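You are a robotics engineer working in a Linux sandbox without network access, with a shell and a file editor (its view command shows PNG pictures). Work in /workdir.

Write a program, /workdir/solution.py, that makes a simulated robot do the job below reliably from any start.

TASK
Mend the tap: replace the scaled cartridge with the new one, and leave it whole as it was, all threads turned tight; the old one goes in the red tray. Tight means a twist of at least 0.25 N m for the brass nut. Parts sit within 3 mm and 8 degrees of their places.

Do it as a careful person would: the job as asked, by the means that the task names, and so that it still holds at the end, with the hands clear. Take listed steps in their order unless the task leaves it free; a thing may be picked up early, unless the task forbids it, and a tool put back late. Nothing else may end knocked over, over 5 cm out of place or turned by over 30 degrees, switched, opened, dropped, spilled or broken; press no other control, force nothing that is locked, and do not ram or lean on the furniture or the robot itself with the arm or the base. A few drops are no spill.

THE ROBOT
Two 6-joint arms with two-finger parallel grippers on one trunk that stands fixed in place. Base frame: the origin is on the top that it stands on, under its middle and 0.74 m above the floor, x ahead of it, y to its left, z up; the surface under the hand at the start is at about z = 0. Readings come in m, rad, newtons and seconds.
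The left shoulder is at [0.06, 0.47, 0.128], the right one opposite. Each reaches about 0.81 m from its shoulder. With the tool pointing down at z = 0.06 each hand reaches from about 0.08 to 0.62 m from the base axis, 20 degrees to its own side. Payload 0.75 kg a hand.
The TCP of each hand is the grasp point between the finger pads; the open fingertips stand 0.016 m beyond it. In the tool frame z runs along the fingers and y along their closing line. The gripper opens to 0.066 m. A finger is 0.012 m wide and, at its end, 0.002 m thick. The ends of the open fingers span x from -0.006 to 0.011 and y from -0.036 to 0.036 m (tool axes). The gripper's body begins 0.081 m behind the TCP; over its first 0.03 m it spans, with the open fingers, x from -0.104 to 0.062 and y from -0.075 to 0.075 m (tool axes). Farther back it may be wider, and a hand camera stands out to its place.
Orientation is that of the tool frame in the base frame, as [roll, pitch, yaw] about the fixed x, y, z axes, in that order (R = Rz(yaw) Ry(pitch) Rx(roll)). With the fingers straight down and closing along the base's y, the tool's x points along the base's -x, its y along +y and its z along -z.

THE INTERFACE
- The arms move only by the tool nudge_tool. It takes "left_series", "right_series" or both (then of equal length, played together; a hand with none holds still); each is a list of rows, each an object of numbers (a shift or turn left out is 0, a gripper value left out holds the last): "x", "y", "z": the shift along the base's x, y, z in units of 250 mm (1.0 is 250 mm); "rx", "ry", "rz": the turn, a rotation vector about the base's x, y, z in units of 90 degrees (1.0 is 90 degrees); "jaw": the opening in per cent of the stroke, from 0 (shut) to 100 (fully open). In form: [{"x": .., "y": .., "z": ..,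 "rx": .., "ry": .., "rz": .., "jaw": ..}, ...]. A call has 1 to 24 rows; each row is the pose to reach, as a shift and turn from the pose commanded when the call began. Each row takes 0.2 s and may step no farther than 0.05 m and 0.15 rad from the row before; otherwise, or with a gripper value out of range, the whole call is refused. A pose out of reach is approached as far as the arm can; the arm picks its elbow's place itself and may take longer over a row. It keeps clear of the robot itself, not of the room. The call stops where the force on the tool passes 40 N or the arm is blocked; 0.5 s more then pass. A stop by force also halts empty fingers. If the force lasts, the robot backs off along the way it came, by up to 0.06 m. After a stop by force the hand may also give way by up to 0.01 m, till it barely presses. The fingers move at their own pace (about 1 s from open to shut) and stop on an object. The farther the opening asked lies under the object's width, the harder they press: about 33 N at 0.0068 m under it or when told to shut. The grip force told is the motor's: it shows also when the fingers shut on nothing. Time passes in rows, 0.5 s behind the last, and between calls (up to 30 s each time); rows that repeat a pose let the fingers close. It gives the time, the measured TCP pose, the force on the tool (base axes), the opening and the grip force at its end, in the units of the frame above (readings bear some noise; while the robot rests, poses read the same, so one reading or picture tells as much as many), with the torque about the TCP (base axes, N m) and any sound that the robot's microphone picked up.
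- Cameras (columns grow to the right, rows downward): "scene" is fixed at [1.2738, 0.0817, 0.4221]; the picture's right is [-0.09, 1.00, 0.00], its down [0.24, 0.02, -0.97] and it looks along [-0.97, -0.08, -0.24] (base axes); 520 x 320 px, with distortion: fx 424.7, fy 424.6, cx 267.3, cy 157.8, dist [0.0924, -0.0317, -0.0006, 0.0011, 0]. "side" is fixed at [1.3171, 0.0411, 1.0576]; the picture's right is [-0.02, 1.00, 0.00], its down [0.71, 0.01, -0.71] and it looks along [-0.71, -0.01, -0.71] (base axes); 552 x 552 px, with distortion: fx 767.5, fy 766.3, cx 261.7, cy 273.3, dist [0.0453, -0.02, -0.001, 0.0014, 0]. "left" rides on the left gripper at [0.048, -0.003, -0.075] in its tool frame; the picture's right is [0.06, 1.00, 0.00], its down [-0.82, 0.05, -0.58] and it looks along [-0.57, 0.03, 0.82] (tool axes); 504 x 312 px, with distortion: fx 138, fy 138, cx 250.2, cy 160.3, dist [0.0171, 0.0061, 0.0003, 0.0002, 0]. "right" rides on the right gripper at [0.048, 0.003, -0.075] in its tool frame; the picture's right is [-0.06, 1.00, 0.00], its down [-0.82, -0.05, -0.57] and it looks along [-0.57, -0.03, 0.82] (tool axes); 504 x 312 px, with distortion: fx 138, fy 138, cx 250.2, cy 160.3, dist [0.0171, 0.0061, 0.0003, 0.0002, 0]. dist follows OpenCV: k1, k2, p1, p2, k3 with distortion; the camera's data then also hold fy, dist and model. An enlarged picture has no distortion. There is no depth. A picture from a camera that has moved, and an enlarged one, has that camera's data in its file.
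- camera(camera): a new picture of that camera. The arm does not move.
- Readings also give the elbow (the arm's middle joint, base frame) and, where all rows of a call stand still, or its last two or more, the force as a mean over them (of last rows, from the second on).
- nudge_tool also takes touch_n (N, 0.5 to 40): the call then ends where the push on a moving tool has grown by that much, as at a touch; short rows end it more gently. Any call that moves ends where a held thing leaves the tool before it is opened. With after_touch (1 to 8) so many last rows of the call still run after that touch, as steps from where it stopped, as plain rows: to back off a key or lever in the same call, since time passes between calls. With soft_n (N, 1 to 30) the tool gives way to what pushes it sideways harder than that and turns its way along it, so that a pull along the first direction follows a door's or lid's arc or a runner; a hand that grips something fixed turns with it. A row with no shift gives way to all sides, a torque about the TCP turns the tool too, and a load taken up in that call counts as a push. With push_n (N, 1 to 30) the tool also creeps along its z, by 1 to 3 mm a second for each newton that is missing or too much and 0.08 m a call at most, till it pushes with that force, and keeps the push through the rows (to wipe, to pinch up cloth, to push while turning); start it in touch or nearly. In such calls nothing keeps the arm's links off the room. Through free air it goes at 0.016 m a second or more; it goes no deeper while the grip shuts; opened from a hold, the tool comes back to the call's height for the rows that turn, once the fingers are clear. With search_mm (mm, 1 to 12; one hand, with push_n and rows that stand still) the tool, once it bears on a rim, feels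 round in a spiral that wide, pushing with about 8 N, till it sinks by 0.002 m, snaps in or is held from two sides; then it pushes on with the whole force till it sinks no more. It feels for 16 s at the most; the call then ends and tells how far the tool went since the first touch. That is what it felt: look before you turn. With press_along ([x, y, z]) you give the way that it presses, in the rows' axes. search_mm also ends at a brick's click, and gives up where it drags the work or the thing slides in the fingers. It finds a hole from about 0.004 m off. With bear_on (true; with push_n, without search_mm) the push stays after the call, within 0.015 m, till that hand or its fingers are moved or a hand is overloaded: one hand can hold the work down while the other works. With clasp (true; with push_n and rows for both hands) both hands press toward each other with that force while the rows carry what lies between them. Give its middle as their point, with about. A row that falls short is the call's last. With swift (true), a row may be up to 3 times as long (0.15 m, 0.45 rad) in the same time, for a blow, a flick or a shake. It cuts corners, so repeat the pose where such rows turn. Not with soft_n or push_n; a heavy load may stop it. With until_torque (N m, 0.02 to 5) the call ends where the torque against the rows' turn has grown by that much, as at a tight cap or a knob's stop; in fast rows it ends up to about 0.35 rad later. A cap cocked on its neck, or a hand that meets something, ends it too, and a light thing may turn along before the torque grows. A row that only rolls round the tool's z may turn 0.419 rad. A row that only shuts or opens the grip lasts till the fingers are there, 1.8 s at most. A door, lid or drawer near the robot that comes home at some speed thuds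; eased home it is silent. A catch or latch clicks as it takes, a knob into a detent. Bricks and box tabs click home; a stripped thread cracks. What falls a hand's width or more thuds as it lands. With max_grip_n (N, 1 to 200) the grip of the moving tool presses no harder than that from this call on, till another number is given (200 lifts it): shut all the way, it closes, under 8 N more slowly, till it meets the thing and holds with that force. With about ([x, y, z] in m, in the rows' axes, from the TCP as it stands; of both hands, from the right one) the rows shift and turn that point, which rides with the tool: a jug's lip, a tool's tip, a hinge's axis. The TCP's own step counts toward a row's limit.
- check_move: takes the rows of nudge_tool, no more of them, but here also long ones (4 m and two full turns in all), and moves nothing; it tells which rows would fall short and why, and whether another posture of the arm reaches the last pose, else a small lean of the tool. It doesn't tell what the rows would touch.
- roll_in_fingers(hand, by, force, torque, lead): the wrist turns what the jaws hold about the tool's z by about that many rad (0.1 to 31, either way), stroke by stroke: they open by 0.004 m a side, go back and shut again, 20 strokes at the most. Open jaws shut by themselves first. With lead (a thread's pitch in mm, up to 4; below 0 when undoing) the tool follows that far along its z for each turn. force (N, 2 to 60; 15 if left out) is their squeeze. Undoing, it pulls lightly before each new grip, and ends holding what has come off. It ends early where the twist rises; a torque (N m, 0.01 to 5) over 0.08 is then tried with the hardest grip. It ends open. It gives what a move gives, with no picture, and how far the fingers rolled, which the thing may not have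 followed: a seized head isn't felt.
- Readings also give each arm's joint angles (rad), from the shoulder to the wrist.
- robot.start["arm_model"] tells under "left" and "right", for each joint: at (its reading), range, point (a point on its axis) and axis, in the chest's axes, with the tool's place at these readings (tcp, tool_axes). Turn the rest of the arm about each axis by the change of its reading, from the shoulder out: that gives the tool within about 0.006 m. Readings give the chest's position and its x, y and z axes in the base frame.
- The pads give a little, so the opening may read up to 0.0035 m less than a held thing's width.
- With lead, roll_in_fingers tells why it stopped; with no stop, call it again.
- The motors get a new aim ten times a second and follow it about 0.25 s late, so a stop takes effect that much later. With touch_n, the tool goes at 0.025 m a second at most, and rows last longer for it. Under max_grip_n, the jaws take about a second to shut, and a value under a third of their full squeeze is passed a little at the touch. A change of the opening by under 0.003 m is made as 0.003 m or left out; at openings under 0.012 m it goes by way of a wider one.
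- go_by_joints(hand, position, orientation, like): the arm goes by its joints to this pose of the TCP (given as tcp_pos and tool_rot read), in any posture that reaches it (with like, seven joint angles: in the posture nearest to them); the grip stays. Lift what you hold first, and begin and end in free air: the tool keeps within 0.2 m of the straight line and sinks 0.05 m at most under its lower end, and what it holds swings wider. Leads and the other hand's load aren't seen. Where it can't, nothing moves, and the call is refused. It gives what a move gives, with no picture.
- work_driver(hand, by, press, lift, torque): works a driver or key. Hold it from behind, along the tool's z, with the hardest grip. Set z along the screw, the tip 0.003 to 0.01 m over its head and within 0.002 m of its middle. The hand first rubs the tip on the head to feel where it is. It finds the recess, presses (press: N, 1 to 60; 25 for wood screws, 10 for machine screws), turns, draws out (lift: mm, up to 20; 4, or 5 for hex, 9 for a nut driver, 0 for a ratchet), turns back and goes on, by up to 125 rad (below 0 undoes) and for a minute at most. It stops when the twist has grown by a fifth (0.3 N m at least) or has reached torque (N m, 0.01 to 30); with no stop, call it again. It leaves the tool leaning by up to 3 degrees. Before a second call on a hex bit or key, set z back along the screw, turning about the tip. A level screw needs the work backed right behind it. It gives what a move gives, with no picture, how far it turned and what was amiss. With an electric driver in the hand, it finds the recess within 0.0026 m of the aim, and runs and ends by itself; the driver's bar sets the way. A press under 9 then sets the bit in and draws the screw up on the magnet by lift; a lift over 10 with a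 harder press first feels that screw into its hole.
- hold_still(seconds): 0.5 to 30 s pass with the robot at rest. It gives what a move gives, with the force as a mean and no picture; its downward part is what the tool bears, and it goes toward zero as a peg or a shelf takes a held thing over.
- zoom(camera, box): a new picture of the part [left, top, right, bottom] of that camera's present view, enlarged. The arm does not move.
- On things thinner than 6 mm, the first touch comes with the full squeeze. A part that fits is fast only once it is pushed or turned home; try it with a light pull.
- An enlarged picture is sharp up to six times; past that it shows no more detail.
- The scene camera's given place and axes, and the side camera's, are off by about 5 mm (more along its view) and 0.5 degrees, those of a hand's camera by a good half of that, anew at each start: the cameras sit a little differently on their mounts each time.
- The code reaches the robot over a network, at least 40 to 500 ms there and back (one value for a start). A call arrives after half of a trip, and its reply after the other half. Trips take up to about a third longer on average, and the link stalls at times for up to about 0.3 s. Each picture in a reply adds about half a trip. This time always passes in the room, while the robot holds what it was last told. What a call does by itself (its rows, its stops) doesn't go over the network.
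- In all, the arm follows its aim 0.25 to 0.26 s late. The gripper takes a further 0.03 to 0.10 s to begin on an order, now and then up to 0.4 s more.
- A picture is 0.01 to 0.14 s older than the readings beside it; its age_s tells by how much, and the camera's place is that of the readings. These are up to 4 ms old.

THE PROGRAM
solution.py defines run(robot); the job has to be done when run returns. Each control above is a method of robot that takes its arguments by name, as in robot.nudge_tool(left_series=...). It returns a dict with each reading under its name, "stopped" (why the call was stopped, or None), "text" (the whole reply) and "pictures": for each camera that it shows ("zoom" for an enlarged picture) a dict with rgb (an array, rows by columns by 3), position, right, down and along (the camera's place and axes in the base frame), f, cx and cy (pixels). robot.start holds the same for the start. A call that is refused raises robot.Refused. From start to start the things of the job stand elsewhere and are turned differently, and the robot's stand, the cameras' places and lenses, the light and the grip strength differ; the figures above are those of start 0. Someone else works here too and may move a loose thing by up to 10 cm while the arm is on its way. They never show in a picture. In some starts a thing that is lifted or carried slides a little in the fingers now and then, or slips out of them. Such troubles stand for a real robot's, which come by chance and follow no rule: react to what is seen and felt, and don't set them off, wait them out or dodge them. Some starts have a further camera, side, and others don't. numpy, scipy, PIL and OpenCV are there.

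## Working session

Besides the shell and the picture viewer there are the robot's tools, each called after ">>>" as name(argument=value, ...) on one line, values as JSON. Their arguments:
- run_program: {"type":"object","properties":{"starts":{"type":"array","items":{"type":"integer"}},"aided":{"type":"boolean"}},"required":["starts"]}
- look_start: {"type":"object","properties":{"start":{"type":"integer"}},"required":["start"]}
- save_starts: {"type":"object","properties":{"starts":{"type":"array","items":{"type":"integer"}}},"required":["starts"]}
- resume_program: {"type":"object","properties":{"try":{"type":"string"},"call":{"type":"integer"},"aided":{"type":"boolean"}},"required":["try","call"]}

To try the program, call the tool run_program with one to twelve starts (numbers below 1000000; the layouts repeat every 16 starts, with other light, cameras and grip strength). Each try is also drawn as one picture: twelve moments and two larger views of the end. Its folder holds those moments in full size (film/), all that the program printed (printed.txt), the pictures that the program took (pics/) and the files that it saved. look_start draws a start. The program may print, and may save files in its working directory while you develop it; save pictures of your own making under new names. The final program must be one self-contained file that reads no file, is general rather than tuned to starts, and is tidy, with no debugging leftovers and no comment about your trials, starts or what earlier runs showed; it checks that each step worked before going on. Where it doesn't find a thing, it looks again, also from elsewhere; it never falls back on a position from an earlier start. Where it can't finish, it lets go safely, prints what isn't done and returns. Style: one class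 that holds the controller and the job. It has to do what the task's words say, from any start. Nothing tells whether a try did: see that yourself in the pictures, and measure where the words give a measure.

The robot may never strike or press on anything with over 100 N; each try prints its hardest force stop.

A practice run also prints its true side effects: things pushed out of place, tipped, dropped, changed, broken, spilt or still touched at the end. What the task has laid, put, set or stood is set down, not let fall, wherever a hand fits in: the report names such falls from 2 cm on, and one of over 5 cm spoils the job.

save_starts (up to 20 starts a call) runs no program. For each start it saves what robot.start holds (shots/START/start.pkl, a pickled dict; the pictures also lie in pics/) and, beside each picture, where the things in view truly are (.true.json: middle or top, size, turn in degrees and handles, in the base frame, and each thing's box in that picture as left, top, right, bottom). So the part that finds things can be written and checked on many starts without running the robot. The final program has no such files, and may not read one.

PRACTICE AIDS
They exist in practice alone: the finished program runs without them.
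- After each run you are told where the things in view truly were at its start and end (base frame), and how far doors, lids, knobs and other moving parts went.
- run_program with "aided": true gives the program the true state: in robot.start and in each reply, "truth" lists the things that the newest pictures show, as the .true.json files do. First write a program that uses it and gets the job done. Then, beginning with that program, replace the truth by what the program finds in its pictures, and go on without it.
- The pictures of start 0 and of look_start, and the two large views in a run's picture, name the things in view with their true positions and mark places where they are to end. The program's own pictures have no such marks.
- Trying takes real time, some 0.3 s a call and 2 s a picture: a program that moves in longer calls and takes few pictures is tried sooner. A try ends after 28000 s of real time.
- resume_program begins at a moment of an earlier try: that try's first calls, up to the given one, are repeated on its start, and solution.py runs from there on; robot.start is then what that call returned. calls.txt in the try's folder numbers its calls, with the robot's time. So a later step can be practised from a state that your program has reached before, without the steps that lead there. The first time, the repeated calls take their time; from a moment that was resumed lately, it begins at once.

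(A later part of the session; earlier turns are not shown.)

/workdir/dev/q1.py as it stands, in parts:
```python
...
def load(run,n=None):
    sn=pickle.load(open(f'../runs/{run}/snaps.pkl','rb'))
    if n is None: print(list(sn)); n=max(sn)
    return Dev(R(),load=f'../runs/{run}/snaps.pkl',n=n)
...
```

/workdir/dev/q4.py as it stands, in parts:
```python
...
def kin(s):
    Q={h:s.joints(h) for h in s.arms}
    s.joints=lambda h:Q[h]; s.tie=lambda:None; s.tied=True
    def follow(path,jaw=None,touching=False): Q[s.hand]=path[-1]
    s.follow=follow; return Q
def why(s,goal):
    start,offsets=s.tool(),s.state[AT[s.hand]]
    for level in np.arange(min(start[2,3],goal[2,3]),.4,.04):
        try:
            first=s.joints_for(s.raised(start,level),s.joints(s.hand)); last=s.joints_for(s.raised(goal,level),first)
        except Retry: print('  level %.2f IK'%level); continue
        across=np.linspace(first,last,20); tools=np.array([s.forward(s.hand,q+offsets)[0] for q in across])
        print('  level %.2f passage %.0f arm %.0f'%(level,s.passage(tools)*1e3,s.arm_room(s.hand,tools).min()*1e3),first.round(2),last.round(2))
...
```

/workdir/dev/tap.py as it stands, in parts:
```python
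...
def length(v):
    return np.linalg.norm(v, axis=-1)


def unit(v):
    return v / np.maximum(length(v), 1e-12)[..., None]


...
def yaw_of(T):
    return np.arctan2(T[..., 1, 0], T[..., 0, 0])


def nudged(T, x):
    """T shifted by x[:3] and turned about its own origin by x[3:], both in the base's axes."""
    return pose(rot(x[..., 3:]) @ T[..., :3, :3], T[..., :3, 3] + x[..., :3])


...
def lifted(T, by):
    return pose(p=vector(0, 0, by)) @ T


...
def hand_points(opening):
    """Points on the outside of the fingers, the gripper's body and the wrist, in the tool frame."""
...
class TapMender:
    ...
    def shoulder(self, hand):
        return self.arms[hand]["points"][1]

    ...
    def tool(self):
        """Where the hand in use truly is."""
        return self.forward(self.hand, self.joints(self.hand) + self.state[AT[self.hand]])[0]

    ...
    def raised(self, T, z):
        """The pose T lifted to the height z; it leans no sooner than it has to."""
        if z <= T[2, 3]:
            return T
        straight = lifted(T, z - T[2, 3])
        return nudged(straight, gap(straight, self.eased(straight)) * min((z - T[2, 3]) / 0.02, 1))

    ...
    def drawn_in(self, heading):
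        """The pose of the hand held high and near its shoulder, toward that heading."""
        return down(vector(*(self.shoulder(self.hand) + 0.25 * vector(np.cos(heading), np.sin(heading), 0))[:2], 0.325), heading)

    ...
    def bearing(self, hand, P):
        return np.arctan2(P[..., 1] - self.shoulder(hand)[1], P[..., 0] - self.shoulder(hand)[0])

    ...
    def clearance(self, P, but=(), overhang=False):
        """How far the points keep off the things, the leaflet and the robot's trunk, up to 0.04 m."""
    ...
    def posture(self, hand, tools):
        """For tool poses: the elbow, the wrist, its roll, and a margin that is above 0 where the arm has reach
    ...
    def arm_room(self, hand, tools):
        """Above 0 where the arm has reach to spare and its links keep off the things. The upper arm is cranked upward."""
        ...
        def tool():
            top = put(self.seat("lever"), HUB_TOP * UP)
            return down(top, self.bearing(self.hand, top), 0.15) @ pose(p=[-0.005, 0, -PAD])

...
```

>>> run_program(starts=[224,225,226,227,228,231,233,235,237,239,245,246], aided=true)

```text
start 224: the program ran to its end; ended at 942 s after 557 calls; force stops 0; side effects: none; picture: runs/047_start224/film.png
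truly, at the start (base frame, m): new cartridge middle [0.331, 0.107, 0.039], turned 154.0 degrees; cover dome middle [0.453, -0.092, 0.104], turned 135.0 degrees; tap lever middle [0.427, -0.066, 0.14], turned 135.0 degrees; red tray top [0.559, -0.233, 0.012], turned 135.0 degrees; tap leaflet middle [0.196, -0.208, 0.133], turned 148.0 degrees; tap body middle [0.433, -0.072, 0.054], turned 135.0 degrees; blue work mat middle [0.445, -0.078, 0.004], turned 135.0 degrees; red tray middle [0.559, -0.233, 0.018], turned 135.0 degrees
truly, at the end (base frame, m): new cartridge middle [0.452, -0.092, 0.105], turned 134.0 degrees; cover dome middle [0.452, -0.092, 0.104], turned 92.0 degrees; tap lever middle [0.426, -0.067, 0.14], turned 136.0 degrees; scaled cartridge middle [0.553, -0.24, 0.043], turned 105.0 degrees; red tray top [0.559, -0.234, 0.012], turned 135.0 degrees; tap leaflet middle [0.196, -0.208, 0.133], turned 148.0 degrees; charcoal towel middle [0.089, -0.709, 0.408], its own corners [[0.239, -0.838, 0.268], [-0.034, -0.573, 0.265], [-0.056, -0.581, 0.271], [0.202, -0.849, 0.265]], 9% lying open; yellow t-shirt middle [0.348, -0.652, 0.036], its own corners (two of the hem, then the upper outer ends) [[0.398, -0.581, 0.006], [0.357, -0.649, 0.005], [0.244, -0.616, 0.005], [0.441, -0.664, 0.005]], the middle of its top edge [0.265, -0.696, 0.006], 20% lying open; washing tub middle [0.342, -0.645, 0.043], turned 135.0 degrees; tap body middle [0.432, -0.072, 0.054], turned 135.0 degrees; red tray middle [0.559, -0.234, 0.018], turned 135.0 degrees
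dropped dome
the new cartridge slipped out of the fingers
dropped dome
dropped dome
dropped lever
The tap is mended.
[557 942s] end; cpu 108 s

start 225: the program ran to its end; ended at 1060 s after 586 calls; force stops 0; side effects: none; picture: runs/047_start225/film.png
truly, at the start (base frame, m): new cartridge middle [0.308, 0.102, 0.039], turned -44.0 degrees; cover dome middle [0.453, -0.092, 0.104], turned 135.0 degrees; tap lever middle [0.427, -0.066, 0.14], turned 135.0 degrees; red tray top [0.559, -0.233, 0.012], turned 135.0 degrees; tap leaflet middle [0.172, -0.22, 0.133], turned 129.0 degrees; tap body middle [0.433, -0.072, 0.054], turned 135.0 degrees; blue work mat middle [0.445, -0.078, 0.004], turned 135.0 degrees; red tray middle [0.559, -0.233, 0.018], turned 135.0 degrees
truly, at the end (base frame, m): new cartridge middle [0.449, -0.093, 0.105], turned -41.0 degrees; cover dome middle [0.45, -0.093, 0.104], turned 121.0 degrees; tap lever middle [0.424, -0.068, 0.14], turned 136.0 degrees; scaled cartridge middle [0.562, -0.229, 0.043], turned 135.0 degrees; red tray top [0.559, -0.233, 0.012], turned 135.0 degrees; tap leaflet middle [0.172, -0.22, 0.133], turned 129.0 degrees; charcoal towel middle [0.089, -0.709, 0.408], its own corners [[0.239, -0.838, 0.268], [-0.034, -0.573, 0.265], [-0.055, -0.581, 0.271], [0.202, -0.849, 0.265]], 9% lying open; tap body middle [0.429, -0.074, 0.054], turned 139.0 degrees; yellow t-shirt middle [0.348, -0.652, 0.036], its own corners (two of the hem, then the upper outer ends) [[0.398, -0.581, 0.006], [0.357, -0.649, 0.005], [0.244, -0.616, 0.005], [0.441, -0.664, 0.005]], the middle of its top edge [0.265, -0.696, 0.006], 20% lying open; washing tub middle [0.342, -0.645, 0.043],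 turned 135.0 degrees; red tray middle [0.559, -0.233, 0.018], turned 135.0 degrees
dropped dome
dropped old cartridge
dropped nut
dropped lever
the lever isn't where it was
the lever has swung in the fingers
The tap is mended.
[586 1059s] end; cpu 112 s

start 226: the program ran to its end; ended at 963 s after 488 calls; force stops 0; side effects: none; picture: runs/047_start226/film.png
truly, at the start (base frame, m): new cartridge middle [0.331, 0.147, 0.039], turned -169.0 degrees; cover dome middle [0.453, -0.092, 0.104], turned 135.0 degrees; tap lever middle [0.427, -0.066, 0.14], turned 135.0 degrees; red tray top [0.559, -0.233, 0.012], turned 135.0 degrees; tap leaflet middle [0.205, -0.199, 0.133], turned 136.0 degrees; tap body middle [0.433, -0.072, 0.054], turned 135.0 degrees; blue work mat middle [0.445, -0.078, 0.004], turned 135.0 degrees; red tray middle [0.559, -0.233, 0.018], turned 135.0 degrees
truly, at the end (base frame, m): new cartridge middle [0.453, -0.092, 0.105], turned 134.0 degrees; cover dome middle [0.453, -0.092, 0.104], turned 135.0 degrees; tap lever middle [0.427, -0.066, 0.14], turned 135.0 degrees; scaled cartridge middle [0.554, -0.24, 0.043], turned 106.0 degrees; red tray top [0.559, -0.233, 0.012], turned 135.0 degrees; tap leaflet middle [0.205, -0.199, 0.133], turned 136.0 degrees; charcoal towel middle [0.089, -0.709, 0.408], its own corners [[0.239, -0.838, 0.268], [-0.034, -0.573, 0.265], [-0.055, -0.581, 0.271], [0.202, -0.849, 0.265]], 9% lying open; yellow t-shirt middle [0.348, -0.652, 0.036], its own corners (two of the hem, then the upper outer ends) [[0.398, -0.581, 0.006], [0.357, -0.649, 0.005], [0.244, -0.616, 0.005], [0.441, -0.664, 0.005]], the middle of its top edge [0.265, -0.696, 0.006], 20% lying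 open; washing tub middle [0.342, -0.645, 0.043], turned 135.0 degrees; tap body middle [0.433, -0.072, 0.054], turned 135.0 degrees; red tray middle [0.559, -0.233, 0.018], turned 135.0 degrees
dropped old cartridge
dropped nut
The tap is mended.
[488 963s] end; cpu 82 s

start 227: the program ran to its end; ended at 1191 s after 675 calls; force stops 0; side effects: none; picture: runs/047_start227/film.png
truly, at the start (base frame, m): new cartridge middle [0.342, 0.089, 0.039], turned -152.0 degrees; cover dome middle [0.453, -0.092, 0.104], turned 135.0 degrees; tap lever middle [0.427, -0.066, 0.14], turned 135.0 degrees; red tray top [0.559, -0.233, 0.012], turned 135.0 degrees; tap leaflet middle [0.2, -0.191, 0.133], turned 139.0 degrees; tap body middle [0.433, -0.072, 0.054], turned 135.0 degrees; blue work mat middle [0.445, -0.078, 0.004], turned 135.0 degrees; red tray middle [0.559, -0.233, 0.018], turned 135.0 degrees
truly, at the end (base frame, m): new cartridge middle [0.454, -0.092, 0.105], turned 135.0 degrees; cover dome middle [0.454, -0.092, 0.104], turned 96.0 degrees; brass nut middle [0.453, -0.092, 0.102], turned -83.0 degrees; tap lever middle [0.428, -0.066, 0.14], turned 134.0 degrees; scaled cartridge middle [0.567, -0.224, 0.029], turned 136.0 degrees; red tray top [0.559, -0.234, 0.012], turned 135.0 degrees; tap leaflet middle [0.2, -0.191, 0.133], turned 139.0 degrees; charcoal towel middle [0.089, -0.709, 0.408], its own corners [[0.239, -0.838, 0.268], [-0.034, -0.573, 0.265], [-0.055, -0.582, 0.27], [0.202, -0.849, 0.265]], 9% lying open; yellow t-shirt middle [0.348, -0.652, 0.036], its own corners (two of the hem, then the upper outer ends) [[0.398, -0.581, 0.006], [0.357, -0.649, 0.005], [0.244, -0.616, 0.005], [0.441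, -0.664, 0.005]], the middle of its top edge [0.265, -0.696, 0.006], 20% lying open; tap body middle [0.433, -0.072, 0.054], turned 135.0 degrees; washing tub middle [0.342, -0.645, 0.043], turned 135.0 degrees; red tray middle [0.559, -0.234, 0.018], turned 135.0 degrees
dropped dome
dropped dome
dropped old cartridge
dropped old cartridge
the new cartridge is to be taken another way
dropped new cartridge
dropped nut
The tap is mended.
[675 1191s] end; cpu 149 s

start 228: the program ran to its end; ended at 1116 s after 651 calls; force stops 0; side effects: none; picture: runs/047_start228/film.png
truly, at the start (base frame, m): new cartridge middle [0.303, -0.01, 0.039], turned 111.0 degrees; cover dome middle [0.453, -0.092, 0.104], turned 135.0 degrees; tap lever middle [0.427, -0.066, 0.14], turned 135.0 degrees; red tray top [0.559, -0.233, 0.012], turned 135.0 degrees; tap leaflet middle [0.179, -0.222, 0.133], turned 132.0 degrees; tap body middle [0.433, -0.072, 0.054], turned 135.0 degrees; blue work mat middle [0.445, -0.078, 0.004], turned 135.0 degrees; red tray middle [0.559, -0.233, 0.018], turned 135.0 degrees
truly, at the end (base frame, m): new cartridge middle [0.453, -0.093, 0.105], turned -45.0 degrees; cover dome middle [0.452, -0.092, 0.104], turned 135.0 degrees; brass nut middle [0.453, -0.092, 0.102], turned -69.0 degrees; tap lever middle [0.428, -0.066, 0.14], turned 134.0 degrees; scaled cartridge middle [0.553, -0.24, 0.043], turned 104.0 degrees; red tray top [0.559, -0.233, 0.012], turned 135.0 degrees; tap leaflet middle [0.179, -0.222, 0.133], turned 132.0 degrees; charcoal towel middle [0.089, -0.709, 0.408], its own corners [[0.239, -0.838, 0.268], [-0.034, -0.573, 0.265], [-0.056, -0.581, 0.271], [0.202, -0.849, 0.265]],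 9% lying open; yellow t-shirt middle [0.348, -0.652, 0.036], its own corners (two of the hem, then the upper outer ends) [[0.398, -0.581, 0.006], [0.357, -0.649, 0.005], [0.244, -0.616, 0.005], [0.441, -0.664, 0.005]], the middle of its top edge [0.265, -0.696, 0.006], 20% lying open; tap body middle [0.433, -0.072, 0.054], turned 135.0 degrees; washing tub middle [0.342, -0.645, 0.043], turned 135.0 degrees; red tray middle [0.559, -0.233, 0.018], turned 135.0 degrees
dropped nut
dropped nut
the nut slipped out of the fingers
dropped new cartridge
the new cartridge is to be taken another way
dropped new cartridge
The tap is mended.
[651 1116s] end; cpu 150 s

start 231: the program ran to its end; ended at 1122 s after 670 calls; force stops 0; side effects: none; picture: runs/047_start231/film.png
truly, at the start (base frame, m): new cartridge middle [0.408, 0.084, 0.039], turned 116.0 degrees; cover dome middle [0.453, -0.092, 0.104], turned 135.0 degrees; tap lever middle [0.427, -0.066, 0.14], turned 135.0 degrees; red tray top [0.559, -0.233, 0.012], turned 135.0 degrees; tap leaflet middle [0.205, -0.2, 0.133], turned 135.0 degrees; tap body middle [0.433, -0.072, 0.054], turned 135.0 degrees; blue work mat middle [0.445, -0.078, 0.004], turned 135.0 degrees; red tray middle [0.559, -0.233, 0.018], turned 135.0 degrees
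truly, at the end (base frame, m): new cartridge middle [0.454, -0.092, 0.105], turned 136.0 degrees; cover dome middle [0.454, -0.092, 0.104], turned -94.0 degrees; tap lever middle [0.428, -0.066, 0.14], turned 135.0 degrees; scaled cartridge middle [0.555, -0.239, 0.043], turned 105.0 degrees; red tray top [0.559, -0.233, 0.012], turned 135.0 degrees; tap leaflet middle [0.205, -0.2, 0.133], turned 135.0 degrees; charcoal towel middle [0.089, -0.709, 0.408], its own corners [[0.239, -0.838, 0.268], [-0.034, -0.573, 0.265], [-0.055, -0.581, 0.271], [0.202, -0.849, 0.265]], 9% lying open; tap body middle [0.433, -0.072, 0.054], turned 135.0 degrees; yellow t-shirt middle [0.348, -0.652, 0.036], its own corners (two of the hem, then the upper outer ends) [[0.398, -0.581, 0.006], [0.357, -0.649, 0.005], [0.244, -0.616, 0.005], [0.441, -0.664, 0.005]], the middle of its top edge [0.265, -0.696, 0.006], 20% lying open; red tray middle [0.559, -0.233, 0.018], turned 135.0 degrees; washing tub middle [0.342, -0.645, 0.043], turned 135.0 degrees
the new cartridge isn't where it was
dropped lever
the new cartridge sits too high
dropped nut
dropped nut
dropped dome
The tap is mended.
[670 1122s] end; cpu 142 s

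start 233: the program ran to its end; ended at 1346 s after 719 calls; force stops 0; side effects: none; picture: runs/047_start233/film.png
truly, at the start (base frame, m): new cartridge middle [0.491, 0.108, 0.017], turned 127.0 degrees; cover dome middle [0.453, -0.092, 0.104], turned 135.0 degrees; tap lever middle [0.427, -0.066, 0.14], turned 135.0 degrees; red tray top [0.559, -0.233, 0.012], turned 135.0 degrees; tap leaflet middle [0.186, -0.24, 0.133], turned 130.0 degrees; tap body middle [0.433, -0.072, 0.054], turned 135.0 degrees; blue work mat middle [0.445, -0.078, 0.004], turned 135.0 degrees; red tray middle [0.559, -0.233, 0.018], turned 135.0 degrees
truly, at the end (base frame, m): new cartridge middle [0.453, -0.092, 0.105], turned 136.0 degrees; cover dome middle [0.453, -0.092, 0.104], turned -168.0 degrees; tap lever middle [0.427, -0.066, 0.14], turned 134.0 degrees; scaled cartridge middle [0.553, -0.24, 0.043], turned 105.0 degrees; red tray top [0.559, -0.233, 0.012], turned 135.0 degrees; tap leaflet middle [0.185, -0.24, 0.133], turned 130.0 degrees; yellow t-shirt middle [0.348, -0.652, 0.036], its own corners (two of the hem, then the upper outer ends) [[0.398, -0.581, 0.006], [0.357, -0.649, 0.005], [0.244, -0.616, 0.005], [0.441, -0.664, 0.005]], the middle of its top edge [0.265, -0.696, 0.006], 20% lying open; tap body middle [0.433, -0.072, 0.054], turned 135.0 degrees; washing tub middle [0.342, -0.645, 0.043], turned 135.0 degrees; red tray middle [0.559, -0.233, 0.018], turned 135.0 degrees
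dropped dome
the dome is to be taken another way
dropped old cartridge
the new cartridge sits too high
dropped dome
[526 1015s] TEXT nudge_tool ['the right upper arm leant on something, up to 7 N']
[529 1020s] TEXT nudge_tool ['the right upper arm leant on something, up to 6 N']
dropped dome
dropped dome
dropped dome
The tap is mended.
[719 1346s] end; cpu 128 s

start 235: the program ran to its end; ended at 1125 s after 610 calls; force stops 0; side effects: none; picture: runs/047_start235/film.png
truly, at the start (base frame, m): new cartridge middle [0.448, 0.07, 0.039], turned 86.0 degrees; cover dome middle [0.453, -0.092, 0.104], turned 135.0 degrees; tap lever middle [0.427, -0.066, 0.14], turned 135.0 degrees; red tray top [0.559, -0.233, 0.012], turned 135.0 degrees; tap leaflet middle [0.189, -0.217, 0.133], turned 136.0 degrees; tap body middle [0.433, -0.072, 0.054], turned 135.0 degrees; blue work mat middle [0.445, -0.078, 0.004], turned 135.0 degrees; red tray middle [0.559, -0.233, 0.018], turned 135.0 degrees
truly, at the end (base frame, m): new cartridge middle [0.452, -0.093, 0.105], turned 135.0 degrees; cover dome middle [0.453, -0.093, 0.104], turned -114.0 degrees; tap lever middle [0.427, -0.067, 0.14], turned 135.0 degrees; scaled cartridge middle [0.552, -0.241, 0.043], turned 105.0 degrees; red tray top [0.559, -0.233, 0.012], turned 135.0 degrees; tap leaflet middle [0.189, -0.217, 0.133], turned 136.0 degrees; yellow t-shirt middle [0.348, -0.652, 0.036], its own corners (two of the hem, then the upper outer ends) [[0.398, -0.581, 0.006], [0.357, -0.649, 0.005], [0.244, -0.616, 0.005], [0.441, -0.664, 0.005]], the middle of its top edge [0.265, -0.696, 0.006], 20% lying open; washing tub middle [0.342, -0.645, 0.043], turned 135.0 degrees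; tap body middle [0.433, -0.073, 0.054], turned 135.0 degrees; red tray middle [0.559, -0.233, 0.018], turned 135.0 degrees
dropped dome
dropped nut
dropped new cartridge
the new cartridge sits too high
dropped dome
The tap is mended.
[610 1125s] end; cpu 123 s

start 237: the program ran to its end; ended at 402 s after 227 calls; force stops 0; side effects: none; picture: runs/047_start237/film.png
truly, at the start (base frame, m): new cartridge middle [0.344, 0.043, 0.039], turned -31.0 degrees; cover dome middle [0.453, -0.092, 0.104], turned 135.0 degrees; tap lever middle [0.427, -0.066, 0.14], turned 135.0 degrees; red tray top [0.559, -0.233, 0.012], turned 135.0 degrees; tap leaflet middle [0.298, -0.248, 0.133], turned 135.0 degrees; tap body middle [0.433, -0.072, 0.054], turned 135.0 degrees; blue work mat middle [0.445, -0.078, 0.004], turned 135.0 degrees; red tray middle [0.559, -0.233, 0.018], turned 135.0 degrees
truly, at the end (base frame, m): new cartridge middle [0.344, 0.043, 0.039], turned -31.0 degrees; cover dome middle [0.292, -0.067, 0.024], turned 104.0 degrees; brass nut middle [0.148, 0.107, 0.01], turned -45.0 degrees; tap lever middle [0.269, 0.04, 0.026], turned 73.0 degrees; scaled cartridge middle [0.452, -0.093, 0.105], turned 134.0 degrees; red tray top [0.56, -0.235, 0.012], turned 136.0 degrees; tap body middle [0.433, -0.073, 0.054], turned 134.0 degrees; tap leaflet middle [0.298, -0.248, 0.133], turned 135.0 degrees; blue work mat middle [0.445, -0.078, 0.004], turned 135.0 degrees
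dropped dome
dropped nut
no clear way
no clear way
no clear way
no clear way
no clear way
no clear way
no clear way
no clear way
no clear way
no clear way
no clear way
no clear way
no clear way
no clear way
Stopped: it went amiss too often. Not done: take the nut off, put the old cartridge in the tray, fit the new cartridge, put the nut on, tighten the nu
[227 363s] end; cpu 96 s

start 239: the program ran to its end; ended at 1501 s after 814 calls; force stops 0; side effects: none; picture: runs/047_start239/film.png
truly, at the start (base frame, m): new cartridge middle [0.448, 0.154, 0.017], turned -68.0 degrees; cover dome middle [0.453, -0.092, 0.104], turned 135.0 degrees; tap lever middle [0.427, -0.066, 0.14], turned 135.0 degrees; red tray top [0.559, -0.233, 0.012], turned 135.0 degrees; tap leaflet middle [0.212, -0.2, 0.133], turned 131.0 degrees; tap body middle [0.433, -0.072, 0.054], turned 135.0 degrees; blue work mat middle [0.445, -0.078, 0.004], turned 135.0 degrees; red tray middle [0.559, -0.233, 0.018], turned 135.0 degrees
truly, at the end (base frame, m): new cartridge middle [0.452, -0.092, 0.105], turned 134.0 degrees; cover dome middle [0.452, -0.093, 0.104], turned -116.0 degrees; tap lever middle [0.427, -0.067, 0.14], turned 134.0 degrees; scaled cartridge middle [0.571, -0.235, 0.03], turned 75.0 degrees; red tray top [0.559, -0.234, 0.012], turned 135.0 degrees; tap leaflet middle [0.212, -0.2, 0.133], turned 131.0 degrees; yellow t-shirt middle [0.348, -0.652, 0.036], its own corners (two of the hem, then the upper outer ends) [[0.398, -0.581, 0.006], [0.357, -0.649, 0.005], [0.244, -0.616, 0.005], [0.441, -0.664, 0.005]], the middle of its top edge [0.265, -0.696, 0.006], 20% lying open; washing tub middle [0.342, -0.645, 0.043],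 turned 135.0 degrees; tap body middle [0.433, -0.073, 0.054], turned 135.0 degrees; red tray middle [0.559, -0.234, 0.018], turned 135.0 degrees
dropped new cartridge
dropped new cartridge
dropped dome
the dome is to be taken another way
dropped old cartridge
dropped new cartridge
the new cartridge sits too high
dropped lever
The tap is mended.
[814 1501s] end; cpu 205 s

start 245: the program ran to its end; ended at 825 s after 517 calls; force stops 0; side effects: none; picture: runs/047_start245/film.png
truly, at the start (base frame, m): new cartridge middle [0.356, 0.052, 0.039], turned 97.0 degrees; cover dome middle [0.262, -0.099, 0.104], turned 45.0 degrees; tap lever middle [0.287, -0.073, 0.14], turned 45.0 degrees; red tray top [0.12, -0.205, 0.012], turned 45.0 degrees; tap body middle [0.281, -0.079, 0.054], turned 45.0 degrees; blue work mat middle [0.276, -0.092, 0.004], turned 45.0 degrees; red tray middle [0.12, -0.205, 0.018], turned 45.0 degrees; folded t-shirt middle [0.361, 0.675, 0.036], turned 46.0 degrees; folded t-shirt middle [0.365, 0.667, 0.015], turned 44.0 degrees; tap leaflet middle [0.226, 0.195, 0.133], turned 49.0 degrees; pile board middle [0.366, 0.666, 0.003], turned 45.0 degrees
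truly, at the end (base frame, m): new cartridge middle [0.262, -0.098, 0.105], turned 46.0 degrees; cover dome middle [0.262, -0.099, 0.104], turned 3.0 degrees; tap lever middle [0.287, -0.073, 0.14], turned 45.0 degrees; scaled cartridge middle [0.127, -0.21, 0.043], turned 74.0 degrees; red tray top [0.12, -0.205, 0.012], turned 45.0 degrees; tap leaflet middle [0.226, 0.195, 0.133], turned 49.0 degrees; red tray middle [0.12, -0.205, 0.018], turned 45.0 degrees; tap body middle [0.281, -0.079, 0.054], turned 45.0 degrees; blue work mat middle [0.276, -0.092, 0.004], turned 45.0 degrees; folded t-shirt middle [0.361, 0.675, 0.036], turned 46.0 degrees
dropped nut
dropped old cartridge
dropped nut
dropped dome
The tap is mended.
[517 825s] end; cpu 99 s

start 246: the program ran to its end; ended at 868 s after 487 calls; force stops 0; side effects: none; picture: runs/047_start246/film.png
truly, at the start (base frame, m): new cartridge middle [0.426, 0.054, 0.039], turned 103.0 degrees; cover dome middle [0.262, -0.099, 0.104], turned 45.0 degrees; tap lever middle [0.287, -0.073, 0.14], turned 45.0 degrees; red tray top [0.12, -0.205, 0.012], turned 45.0 degrees; tap body middle [0.281, -0.079, 0.054], turned 45.0 degrees; folded t-shirt middle [0.361, 0.675, 0.036], turned 46.0 degrees; folded t-shirt middle [0.365, 0.667, 0.015], turned 44.0 degrees; blue work mat middle [0.276, -0.092, 0.004], turned 45.0 degrees; pile board middle [0.366, 0.666, 0.003], turned 45.0 degrees; red tray middle [0.12, -0.205, 0.018], turned 45.0 degrees; tap leaflet middle [0.21, 0.204, 0.133], turned 36.0 degrees
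truly, at the end (base frame, m): new cartridge middle [0.262, -0.099, 0.105], turned -134.0 degrees; cover dome middle [0.262, -0.098, 0.104], turned -20.0 degrees; tap lever middle [0.287, -0.073, 0.14], turned 45.0 degrees; scaled cartridge middle [0.124, -0.208, 0.043], turned 75.0 degrees; red tray top [0.12, -0.204, 0.012], turned 45.0 degrees; tap leaflet middle [0.21, 0.204, 0.133], turned 36.0 degrees; red tray middle [0.12, -0.204, 0.018], turned 45.0 degrees; tap body middle [0.282, -0.079, 0.054], turned 45.0 degrees; blue work mat middle [0.276, -0.092, 0.004], turned 45.0 degrees; folded t-shirt middle [0.361, 0.675, 0.036], turned 46.0 degrees
dropped dome
dropped old cartridge
the new cartridge sits too high
The tap is mended.
[487 868s] end; cpu 86 s
```

```bash
cd /workdir/dev; awk '/take_off nut/,0' ../runs/047_start237/full.txt | grep -v spin | cut -c1-160 | head -40; echo; grep -n -B8 -A6 "leant" ../runs/047_start233/full.txt | cut -c1-160 | head -40; cat q1.py; cat q4.py
```

```text
[99 184s] ===== take_off nut
[105 198s] seen nut 0.71 rise 0.3 tilt 0/0 err [-0.3 -0.1  0.3]
[147 273s] closed on nut r [  0.    0.9 116.8] tilt [-0.1 -8.4] hd -90 F [1.3, 0.6, 2.5] Mz -0.02 w 0.049
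[149 278s] hold nut [0.79, 0.8] d [ 0.1 -0.9] -2.5 tilt 2/2 err [-0.6 -1.5  0.8]
[151 284s] DROP nut [-46  33 171]
dropped nut; trying again
[153 284s] search nut [-46  33 171]
[161 297s] suspects: truth [-92  67  18] tilt 180 rank 0 off 1 
[170 310s] examine nut 0.90 spot [-91  67  28] tilt 179/180 err [ 0.5 -1.2  0.4]
[173 324s] locate nut [0.87] [-94  68  19] tilt 180/180 err [ 0.5 -1.9  0.8]
[176 326s] locate nut [0.88] [-95  69  19] tilt 180/180 err [ 0.7 -2.9  1.3]
[180 332s] closed on nut r [-96.7  69.7  27.1] tilt [16.5 -2.7] hd -11 F [0.7, 0.2, -0.1] Mz -0.03 w 0.0484
[182 335s] hold nut [0.89, 0.89] d [-0.1 -0.1] 0.2 tilt 180/180 err [ 1.  -2.7  1.2]
[187 351s] hold nut [0.84, 0.85] d [-0.   0.2] -0.1 tilt 180/179 err [-1.   0.2 -0.2]
[188 353s] let go nut tilt 180 r [357.4  82.7  17.6] tilt [ -8.2 -14.5] hd -120 F [-2.1, -0.4, 7.7] Mz 0.02 w 0.0484
[192 358s] search nut [355  81  10]
[196 363s] suspects: truth [355  80  10] tilt 180 rank 0 off 5 
[201 363s] examine nut 0.81 spot [359  85  20] tilt 179/180 err [-1.5 -2.8  0.9]
no clear way; trying again
no clear way; trying again
no clear way; trying again
no clear way; trying again
no clear way; trying again
no clear way; trying again
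no clear way; trying again
no clear way; trying again
no clear way; trying again
no clear way; trying again
no clear way; trying again
no clear way; trying again
no clear way; trying again
no clear way; trying again
Stopped: it went amiss too often. Not done: take the nut off, put the old cartridge in the tray, fit the new cartridge, put the nut on, tighten the nut, put the

126-[506 978s] locate dome [0.81] [349  73  16] tilt 0/0 err [ 0.7 -0.7 -0. ]
127-[511 986s] closed on dome r [347.4  76.2  24.1] tilt [  8.4 -14.5] hd -60 F [0.4, 2.5, -0.8] Mz -0.01 w 0.0547
128-[513 989s] hold dome [0.84, 0.84] d [-0.   0.3] 0.5 tilt 1/0 err [ 1.1 -0.9 -0.6]
129-[514 993s] TEXT nudge_tool ['heard: thud']
130-[515 995s] DROP dome [349  75 177]
131-dropped dome; trying again
132-[517 995s] search dome [349  75 177]
133-[524 1008s] suspects: truth [354  63  16] tilt 0 rank 0 off 3 
134:[526 1015s] TEXT nudge_tool ['the right upper arm leant on something, up to 7 N']
135:[529 1020s] TEXT nudge_tool ['the right upper arm leant on something, up to 6 N']
136-[531 1023s] reg BAD [-0.  0. -0.] [(3, 8), (0, 0), (0, 0)]
137-[533 1023s] examine dome 0.85 spot [357  62  20] tilt 0/0 err [-0.3  1.   0.5]
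138-[536 1034s] locate dome [0.8] [354  62  16] tilt 0/0 err [0.7 0.4 0. ]
139-[539 1037s] locate dome [0.84] [354  62  16] tilt 0/0 err [0.9 0.5 0.1]
140-[544 1046s] closed on dome r [352.4  63.3  26.3] tilt [  8.6 -14.7] hd -60 F [0.6, 2.7, 0.0] Mz 0.01 w 0.0547
141-[546 1048s] hold dome [0.83, 0.83] d [ 1.  -1.3] 0.8 tilt 1/0 err [ 1.  -1.1  0.4]
from h2 import *
import sys
class R: start={}
def load(run,n=None):
    sn=pickle.load(open(f'../runs/{run}/snaps.pkl','rb'))
    if n is None: print(list(sn)); n=max(sn)
    return Dev(R(),load=f'../runs/{run}/snaps.pkl',n=n)
if __name__=='__main__':
    s=load('034_start121',695); np.set_printoptions(precision=1)
    print(s.wrong_yaw, s.at(s.leaflet[:3,3]))
    (tools,w),=grasps(NEW,True); print(tools.shape)
    tools=tools.reshape(-1,4,4)
    for e in s.where('plate')@flat(0,0,around(4),.105):
        print((s.ease(s.worker,e@tools,opening_for(w),[NEW])*1e3).reshape(-1,4).T)
from q1 import *
def kin(s):
    Q={h:s.joints(h) for h in s.arms}
    s.joints=lambda h:Q[h]; s.tie=lambda:None; s.tied=True
    def follow(path,jaw=None,touching=False): Q[s.hand]=path[-1]
    s.follow=follow; return Q
def why(s,goal):
    start,offsets=s.tool(),s.state[AT[s.hand]]
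    for level in np.arange(min(start[2,3],goal[2,3]),.4,.04):
        try:
            first=s.joints_for(s.raised(start,level),s.joints(s.hand)); last=s.joints_for(s.raised(goal,level),first)
        except Retry: print('  level %.2f IK'%level); continue
        across=np.linspace(first,last,20); tools=np.array([s.forward(s.hand,q+offsets)[0] for q in across])
        print('  level %.2f passage %.0f arm %.0f'%(level,s.passage(tools)*1e3,s.arm_room(s.hand,tools).min()*1e3),first.round(2),last.round(2))
if __name__=='__main__':
    s=load('034_start118',236); Q=kin(s); np.set_printoptions(precision=2)
    tr=s.travel
    def travel(goal,jaw=None):
        try: tr(goal,jaw); print('ok',Q[s.hand],s.at(goal[:3,3]))
        except Retry as e: print('FAIL',e,s.at(goal[:3,3]),'ease %.0f'%(s.ease(s.hand,goal[None])[0]*1e3)); why(s,goal)
    s.travel=travel
    for sp in([-120,-19,28],[-135,-18,28],[-150,20,28],[-175,25,32],[-200,-20,28]):
        spot=put(s.where('plate'),np.array(sp)/1e3); print(sp)
        for roll in(-.8,.8): s.lookout(spot,spot[2]+.11,roll)
```

```bash
cd /workdir/dev; export OMP_NUM_THREADS=1 OPENBLAS_NUM_THREADS=1; cat > q8.py <<'E'
from q4 import *
s=load('047_start237'); Q=kin(s); np.set_printoptions(precision=3,suppress=True)
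print(s.hand,Q[s.hand],s.tool()[:3,3],'leaflet',s.leaflet[:3,3],np.degrees(yaw_of(s.leaflet)))
T=s.tool()[None]; print('arm_room',s.arm_room(s.hand,T),'posture',s.posture(s.hand,T),'clear',s.clearance(put(T,hand_points(JAW))).min())
for h in np.arange(0,.25,.03):
    R=s.raised(s.tool(),s.tool()[2,3]+h); print(h,R[:3,3],'lean %.2f'%np.arccos(-R[2,2]),s.arm_room(s.hand,R[None]),s.clearance(put(R[None],hand_points(JAW))).min())
g=s.drawn_in(s.bearing(s.hand,s.tool()[:3,3])); why(s,g)
L=pickle.load(open('../runs/047_start237/log.pkl','rb'))
for l in L[-12:]: print(l[0],l[1],l[4][:3,3],'lean %.2f'%np.arccos(-l[4][2,2]),s.arm_room(s.hand,l[4][None]))
E
python3 q8.py
```

```text
[0, 13, 40, 66, 82, 101, 153, 203, 205, 207, 209, 211, 213, 215, 217, 219, 221, 223, 225, 227]
right [ 1.581  0.282  1.665 -1.156  0.415  2.362] [0.133 0.105 0.188] leaflet [ 0.362 -0.182  0.   ] 134.49388119550042
arm_room [-0.006] posture (array([[ 0.06, -0.33,  0.4 ]]), array([[ 0.059, -0.051,  0.288]]), array([2.349]), array([-0.005])) clear -0.020401572725492013
0.0 [0.133 0.105 0.188] lean 1.05 [-0.006] -0.020401572725492013
0.03 [0.133 0.105 0.218] lean 1.08 [-0.002] -0.02060843910505193
0.06 [0.133 0.105 0.248] lean 1.10 [0.] -0.021766551025506092
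0.09 [0.133 0.105 0.278] lean 1.15 [0.002] -0.023818248959839493
0.12 [0.133 0.105 0.308] lean 1.15 [0.002] -0.023818248959839493
0.15 [0.133 0.105 0.338] lean 1.15 [0.002] -0.023818248959839493
0.18 [0.133 0.105 0.368] lean 1.15 [0.002] -0.023818248959839493
0.21 [0.133 0.105 0.398] lean 1.15 [0.002] -0.023818248959839493
0.24 [0.133 0.105 0.428] lean 1.15 [0.002] -0.023818248959839493
  level 0.19 passage -34 arm -6 [ 1.58  0.28  1.66 -1.16  0.42  2.36] [ 1.45 -0.3   1.52 -0.03  1.91  0.02]
  level 0.23 passage -37 arm -1 [ 1.58  0.23  1.62 -1.06  0.44  2.25] [ 1.45 -0.3   1.52 -0.03  1.91  0.02]
  level 0.27 passage -39 arm 1 [ 1.58  0.19  1.56 -1.    0.47  2.17] [ 1.45 -0.3   1.52 -0.03  1.91  0.02]
  level 0.31 passage -41 arm 2 [ 1.58  0.17  1.47 -0.86  0.53  2.02] [ 1.45 -0.3   1.52 -0.03  1.91  0.02]
  level 0.35 passage -42 arm 2 [ 1.58  0.17  1.34 -0.72  0.62  1.85] [ 1.45 -0.28  1.45 -0.03  1.96  0.02]
  level 0.39 passage -43 arm 2 [ 1.58  0.19  1.18 -0.62  0.74  1.72] [ 1.45 -0.22  1.24 -0.03  2.11  0.02]
180 nudge_tool [ 0.467 -0.209  0.027] lean 0.30 [0.01]
181 nudge_tool [ 0.468 -0.21   0.043] lean 0.29 [0.01]
183 nudge_tool [ 0.442 -0.151  0.183] lean 0.20 [0.01]
184 nudge_tool [0.158 0.101 0.186] lean 0.37 [0.005]
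185 nudge_tool [0.141 0.105 0.026] lean 0.29 [0.001]
188 nudge_tool [0.141 0.107 0.018] lean 0.30 [0.]
189 nudge_tool [0.141 0.107 0.018] lean 0.30 [0.]
190 nudge_tool [0.141 0.108 0.019] lean 0.30 [0.]
191 nudge_tool [0.132 0.106 0.052] lean 0.29 [-0.014]
192 nudge_tool [0.132 0.106 0.052] lean 0.29 [-0.014]
193 nudge_tool [0.132 0.106 0.052] lean 0.29 [-0.014]
194 nudge_tool [0.132 0.106 0.188] lean 1.05 [-0.007]
```

View /workdir/runs/047_start237/film.png

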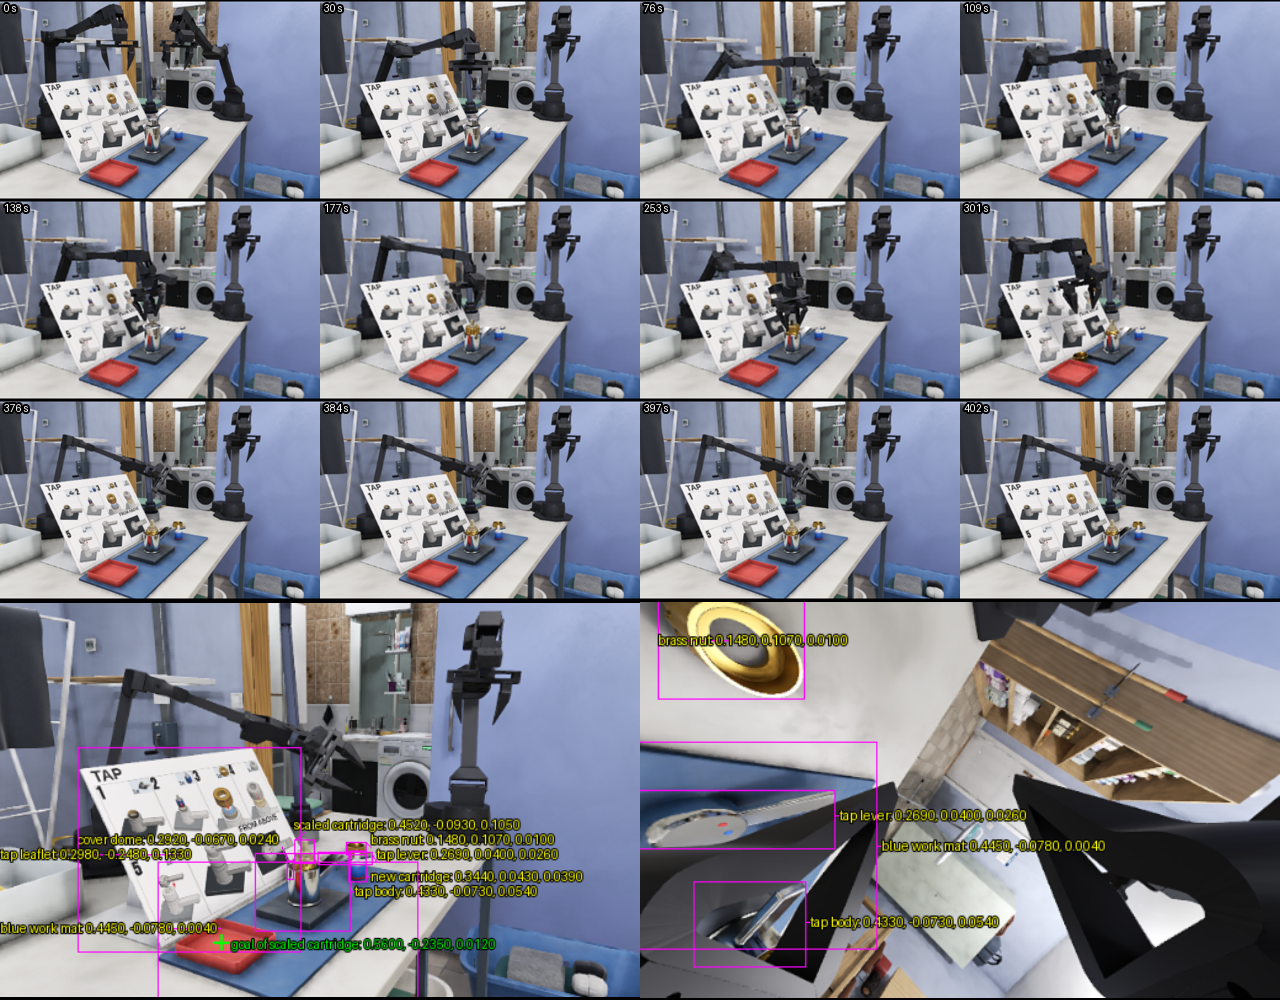

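```bash
cd /workdir/dev; export OMP_NUM_THREADS=1 OPENBLAS_NUM_THREADS=1; cat > q8.py <<'E'
from q4 import *
np.set_printoptions(precision=3,suppress=True)
def parts(s,T):
    elbow,wrist,_,spare=s.posture(s.hand,T[None]); sh=s.shoulder(s.hand); way=elbow-sh
    crank=sh+.72*way+.044*unit(np.cross(np.cross(way,UP),way))
    links=np.hstack([np.linspace(a,b,8,axis=1) for a,b in(((crank+sh)/2,crank),(crank,elbow),(elbow,wrist))])
    c=s.clearance(links)[0]-s.arm_radius; k=c.argmin()
    return 'spare %.3f room %.3f at %d'%(spare[0],c[k],k),links[0,k],'trunk %.3f'%(length(links[0,:,:2]).min()-.055-s.arm_radius)
for run,n,a,b in(('047_start237',153,184,195),('047_start233',517,518,540)):
    s=load(run,n); L=pickle.load(open(f'../runs/{run}/log.pkl','rb'))
    for l in L:
        if a<=l[0]<=b: print(l[0],l[4][:3,3],'lean %.2f'%np.arccos(-l[4][2,2]),*parts(s,l[4]))
s=load('047_start237',153); T=[l for l in pickle.load(open('../runs/047_start237/log.pkl','rb')) if l[0]==193][0][4]
for dz in(0,.14):
  T2=lifted(T,dz); side=unit(np.cross(T[:3,3]-s.shoulder(s.hand),UP))
  for a in np.arange(0,1,.15): print(dz,'%.2f'%a,*parts(s,nudged(T2,np.r_[0,0,0,a*side])))
E
python3 q8.py; grep -n "leant" ../runs/047_start233/full.txt | head -3; sed -n 524,531p ../runs/047_start233/calls.txt | cut -c1-150
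```

```text
184 [0.158 0.101 0.186] lean 0.37 spare 0.016 room 0.014 at 0 [ 0.065 -0.4    0.216] trunk 0.016
185 [0.141 0.105 0.026] lean 0.29 spare 0.030 room 0.001 at 21 [0.081 0.008 0.234] trunk 0.001
188 [0.141 0.107 0.018] lean 0.30 spare 0.031 room 0.001 at 21 [0.081 0.009 0.227] trunk 0.001
189 [0.141 0.107 0.018] lean 0.30 spare 0.031 room 0.001 at 21 [0.081 0.009 0.227] trunk 0.001
190 [0.141 0.108 0.019] lean 0.30 spare 0.031 room 0.001 at 21 [0.081 0.009 0.228] trunk 0.001
191 [0.132 0.106 0.052] lean 0.29 spare 0.028 room -0.007 at 21 [0.074 0.005 0.255] trunk -0.007
192 [0.132 0.106 0.052] lean 0.29 spare 0.028 room -0.007 at 21 [0.074 0.005 0.255] trunk -0.007
193 [0.132 0.106 0.052] lean 0.29 spare 0.028 room -0.007 at 21 [0.074 0.005 0.255] trunk -0.007
194 [0.132 0.106 0.188] lean 1.05 spare -0.005 room -0.003 at 23 [ 0.059 -0.051  0.289] trunk -0.003
518 [0.152 0.096 0.186] lean 0.29 spare 0.026 room 0.014 at 0 [ 0.07  -0.407  0.221] trunk 0.050
519 [0.152 0.099 0.192] lean 0.27 spare 0.017 room 0.014 at 0 [ 0.07  -0.403  0.218] trunk 0.050
520 [0.151 0.098 0.191] lean 0.26 spare 0.018 room 0.014 at 0 [ 0.07  -0.404  0.218] trunk 0.050
521 [0.149 0.077 0.235] lean 0.40 spare 0.041 room 0.014 at 0 [ 0.067 -0.424  0.23 ] trunk 0.055
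523 [0.173 0.061 0.236] lean 0.39 spare 0.030 room 0.014 at 0 [ 0.076 -0.42   0.227] trunk 0.122
525 [0.156 0.087 0.176] lean 0.19 spare 0.018 room 0.014 at 0 [ 0.072 -0.402  0.217] trunk 0.063
526 [0.14  0.102 0.136] lean 0.20 spare 0.012 room 0.005 at 15 [ 0.082 -0.218  0.3  ] trunk 0.019
529 [0.156 0.098 0.131] lean 0.22 spare 0.026 room 0.014 at 0 [ 0.075 -0.399  0.214] trunk 0.076
530 [0.171 0.094 0.136] lean 0.40 spare 0.040 room 0.014 at 0 [ 0.08  -0.406  0.219] trunk 0.117
534 [0.154 0.096 0.071] lean 0.30 spare 0.068 room 0.014 at 0 [ 0.07  -0.405  0.219] trunk 0.053
537 [0.154 0.099 0.051] lean 0.29 spare 0.068 room 0.014 at 0 [ 0.071 -0.402  0.217] trunk 0.052
540 [0.154 0.099 0.052] lean 0.29 spare 0.067 room 0.014 at 0 [ 0.071 -0.402  0.217] trunk 0.053
0 0.00 spare 0.028 room -0.007 at 21 [0.074 0.005 0.255] trunk -0.007
0 0.15 spare 0.057 room -0.007 at 21 [ 0.071 -0.021  0.26 ] trunk -0.007
0 0.30 spare 0.086 room -0.012 at 22 [ 0.069 -0.005  0.243] trunk -0.012
0 0.45 spare 0.061 room -0.014 at 23 [0.066 0.009 0.214] trunk -0.014
0 0.60 spare 0.019 room -0.016 at 23 [ 0.063 -0.013  0.197] trunk -0.016
0 0.75 spare -0.027 room -0.012 at 23 [ 0.061 -0.034  0.176] trunk -0.012
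0 0.90 spare -0.073 room -0.004 at 23 [ 0.059 -0.05   0.153] trunk -0.004
0.14 0.00 spare -0.015 room -0.006 at 21 [0.074 0.011 0.347] trunk -0.006
0.14 0.15 spare 0.013 room -0.007 at 21 [ 0.071 -0.022  0.361] trunk -0.007
0.14 0.30 spare 0.041 room -0.012 at 22 [ 0.068 -0.008  0.366] trunk -0.012
0.14 0.45 spare 0.070 room -0.014 at 23 [0.066 0.009 0.354] trunk -0.014
0.14 0.60 spare 0.082 room -0.016 at 23 [ 0.063 -0.013  0.337] trunk -0.016
0.14 0.75 spare 0.043 room -0.012 at 23 [ 0.061 -0.034  0.316] trunk -0.012
0.14 0.90 spare -0.002 room -0.004 at 23 [ 0.059 -0.05   0.293] trunk -0.004
134:[526 1015s] TEXT nudge_tool ['the right upper arm leant on something, up to 7 N']
135:[529 1020s] TEXT nudge_tool ['the right upper arm leant on something, up to 6 N']
524 1008.7 s camera
525 1012.2 s nudge_tool
526 1015.4 s nudge_tool
527 1015.7 s camera
528 1016.2 s zoom
529 1019.8 s nudge_tool
530 1023.2 s nudge_tool
531 1023.5 s camera
```

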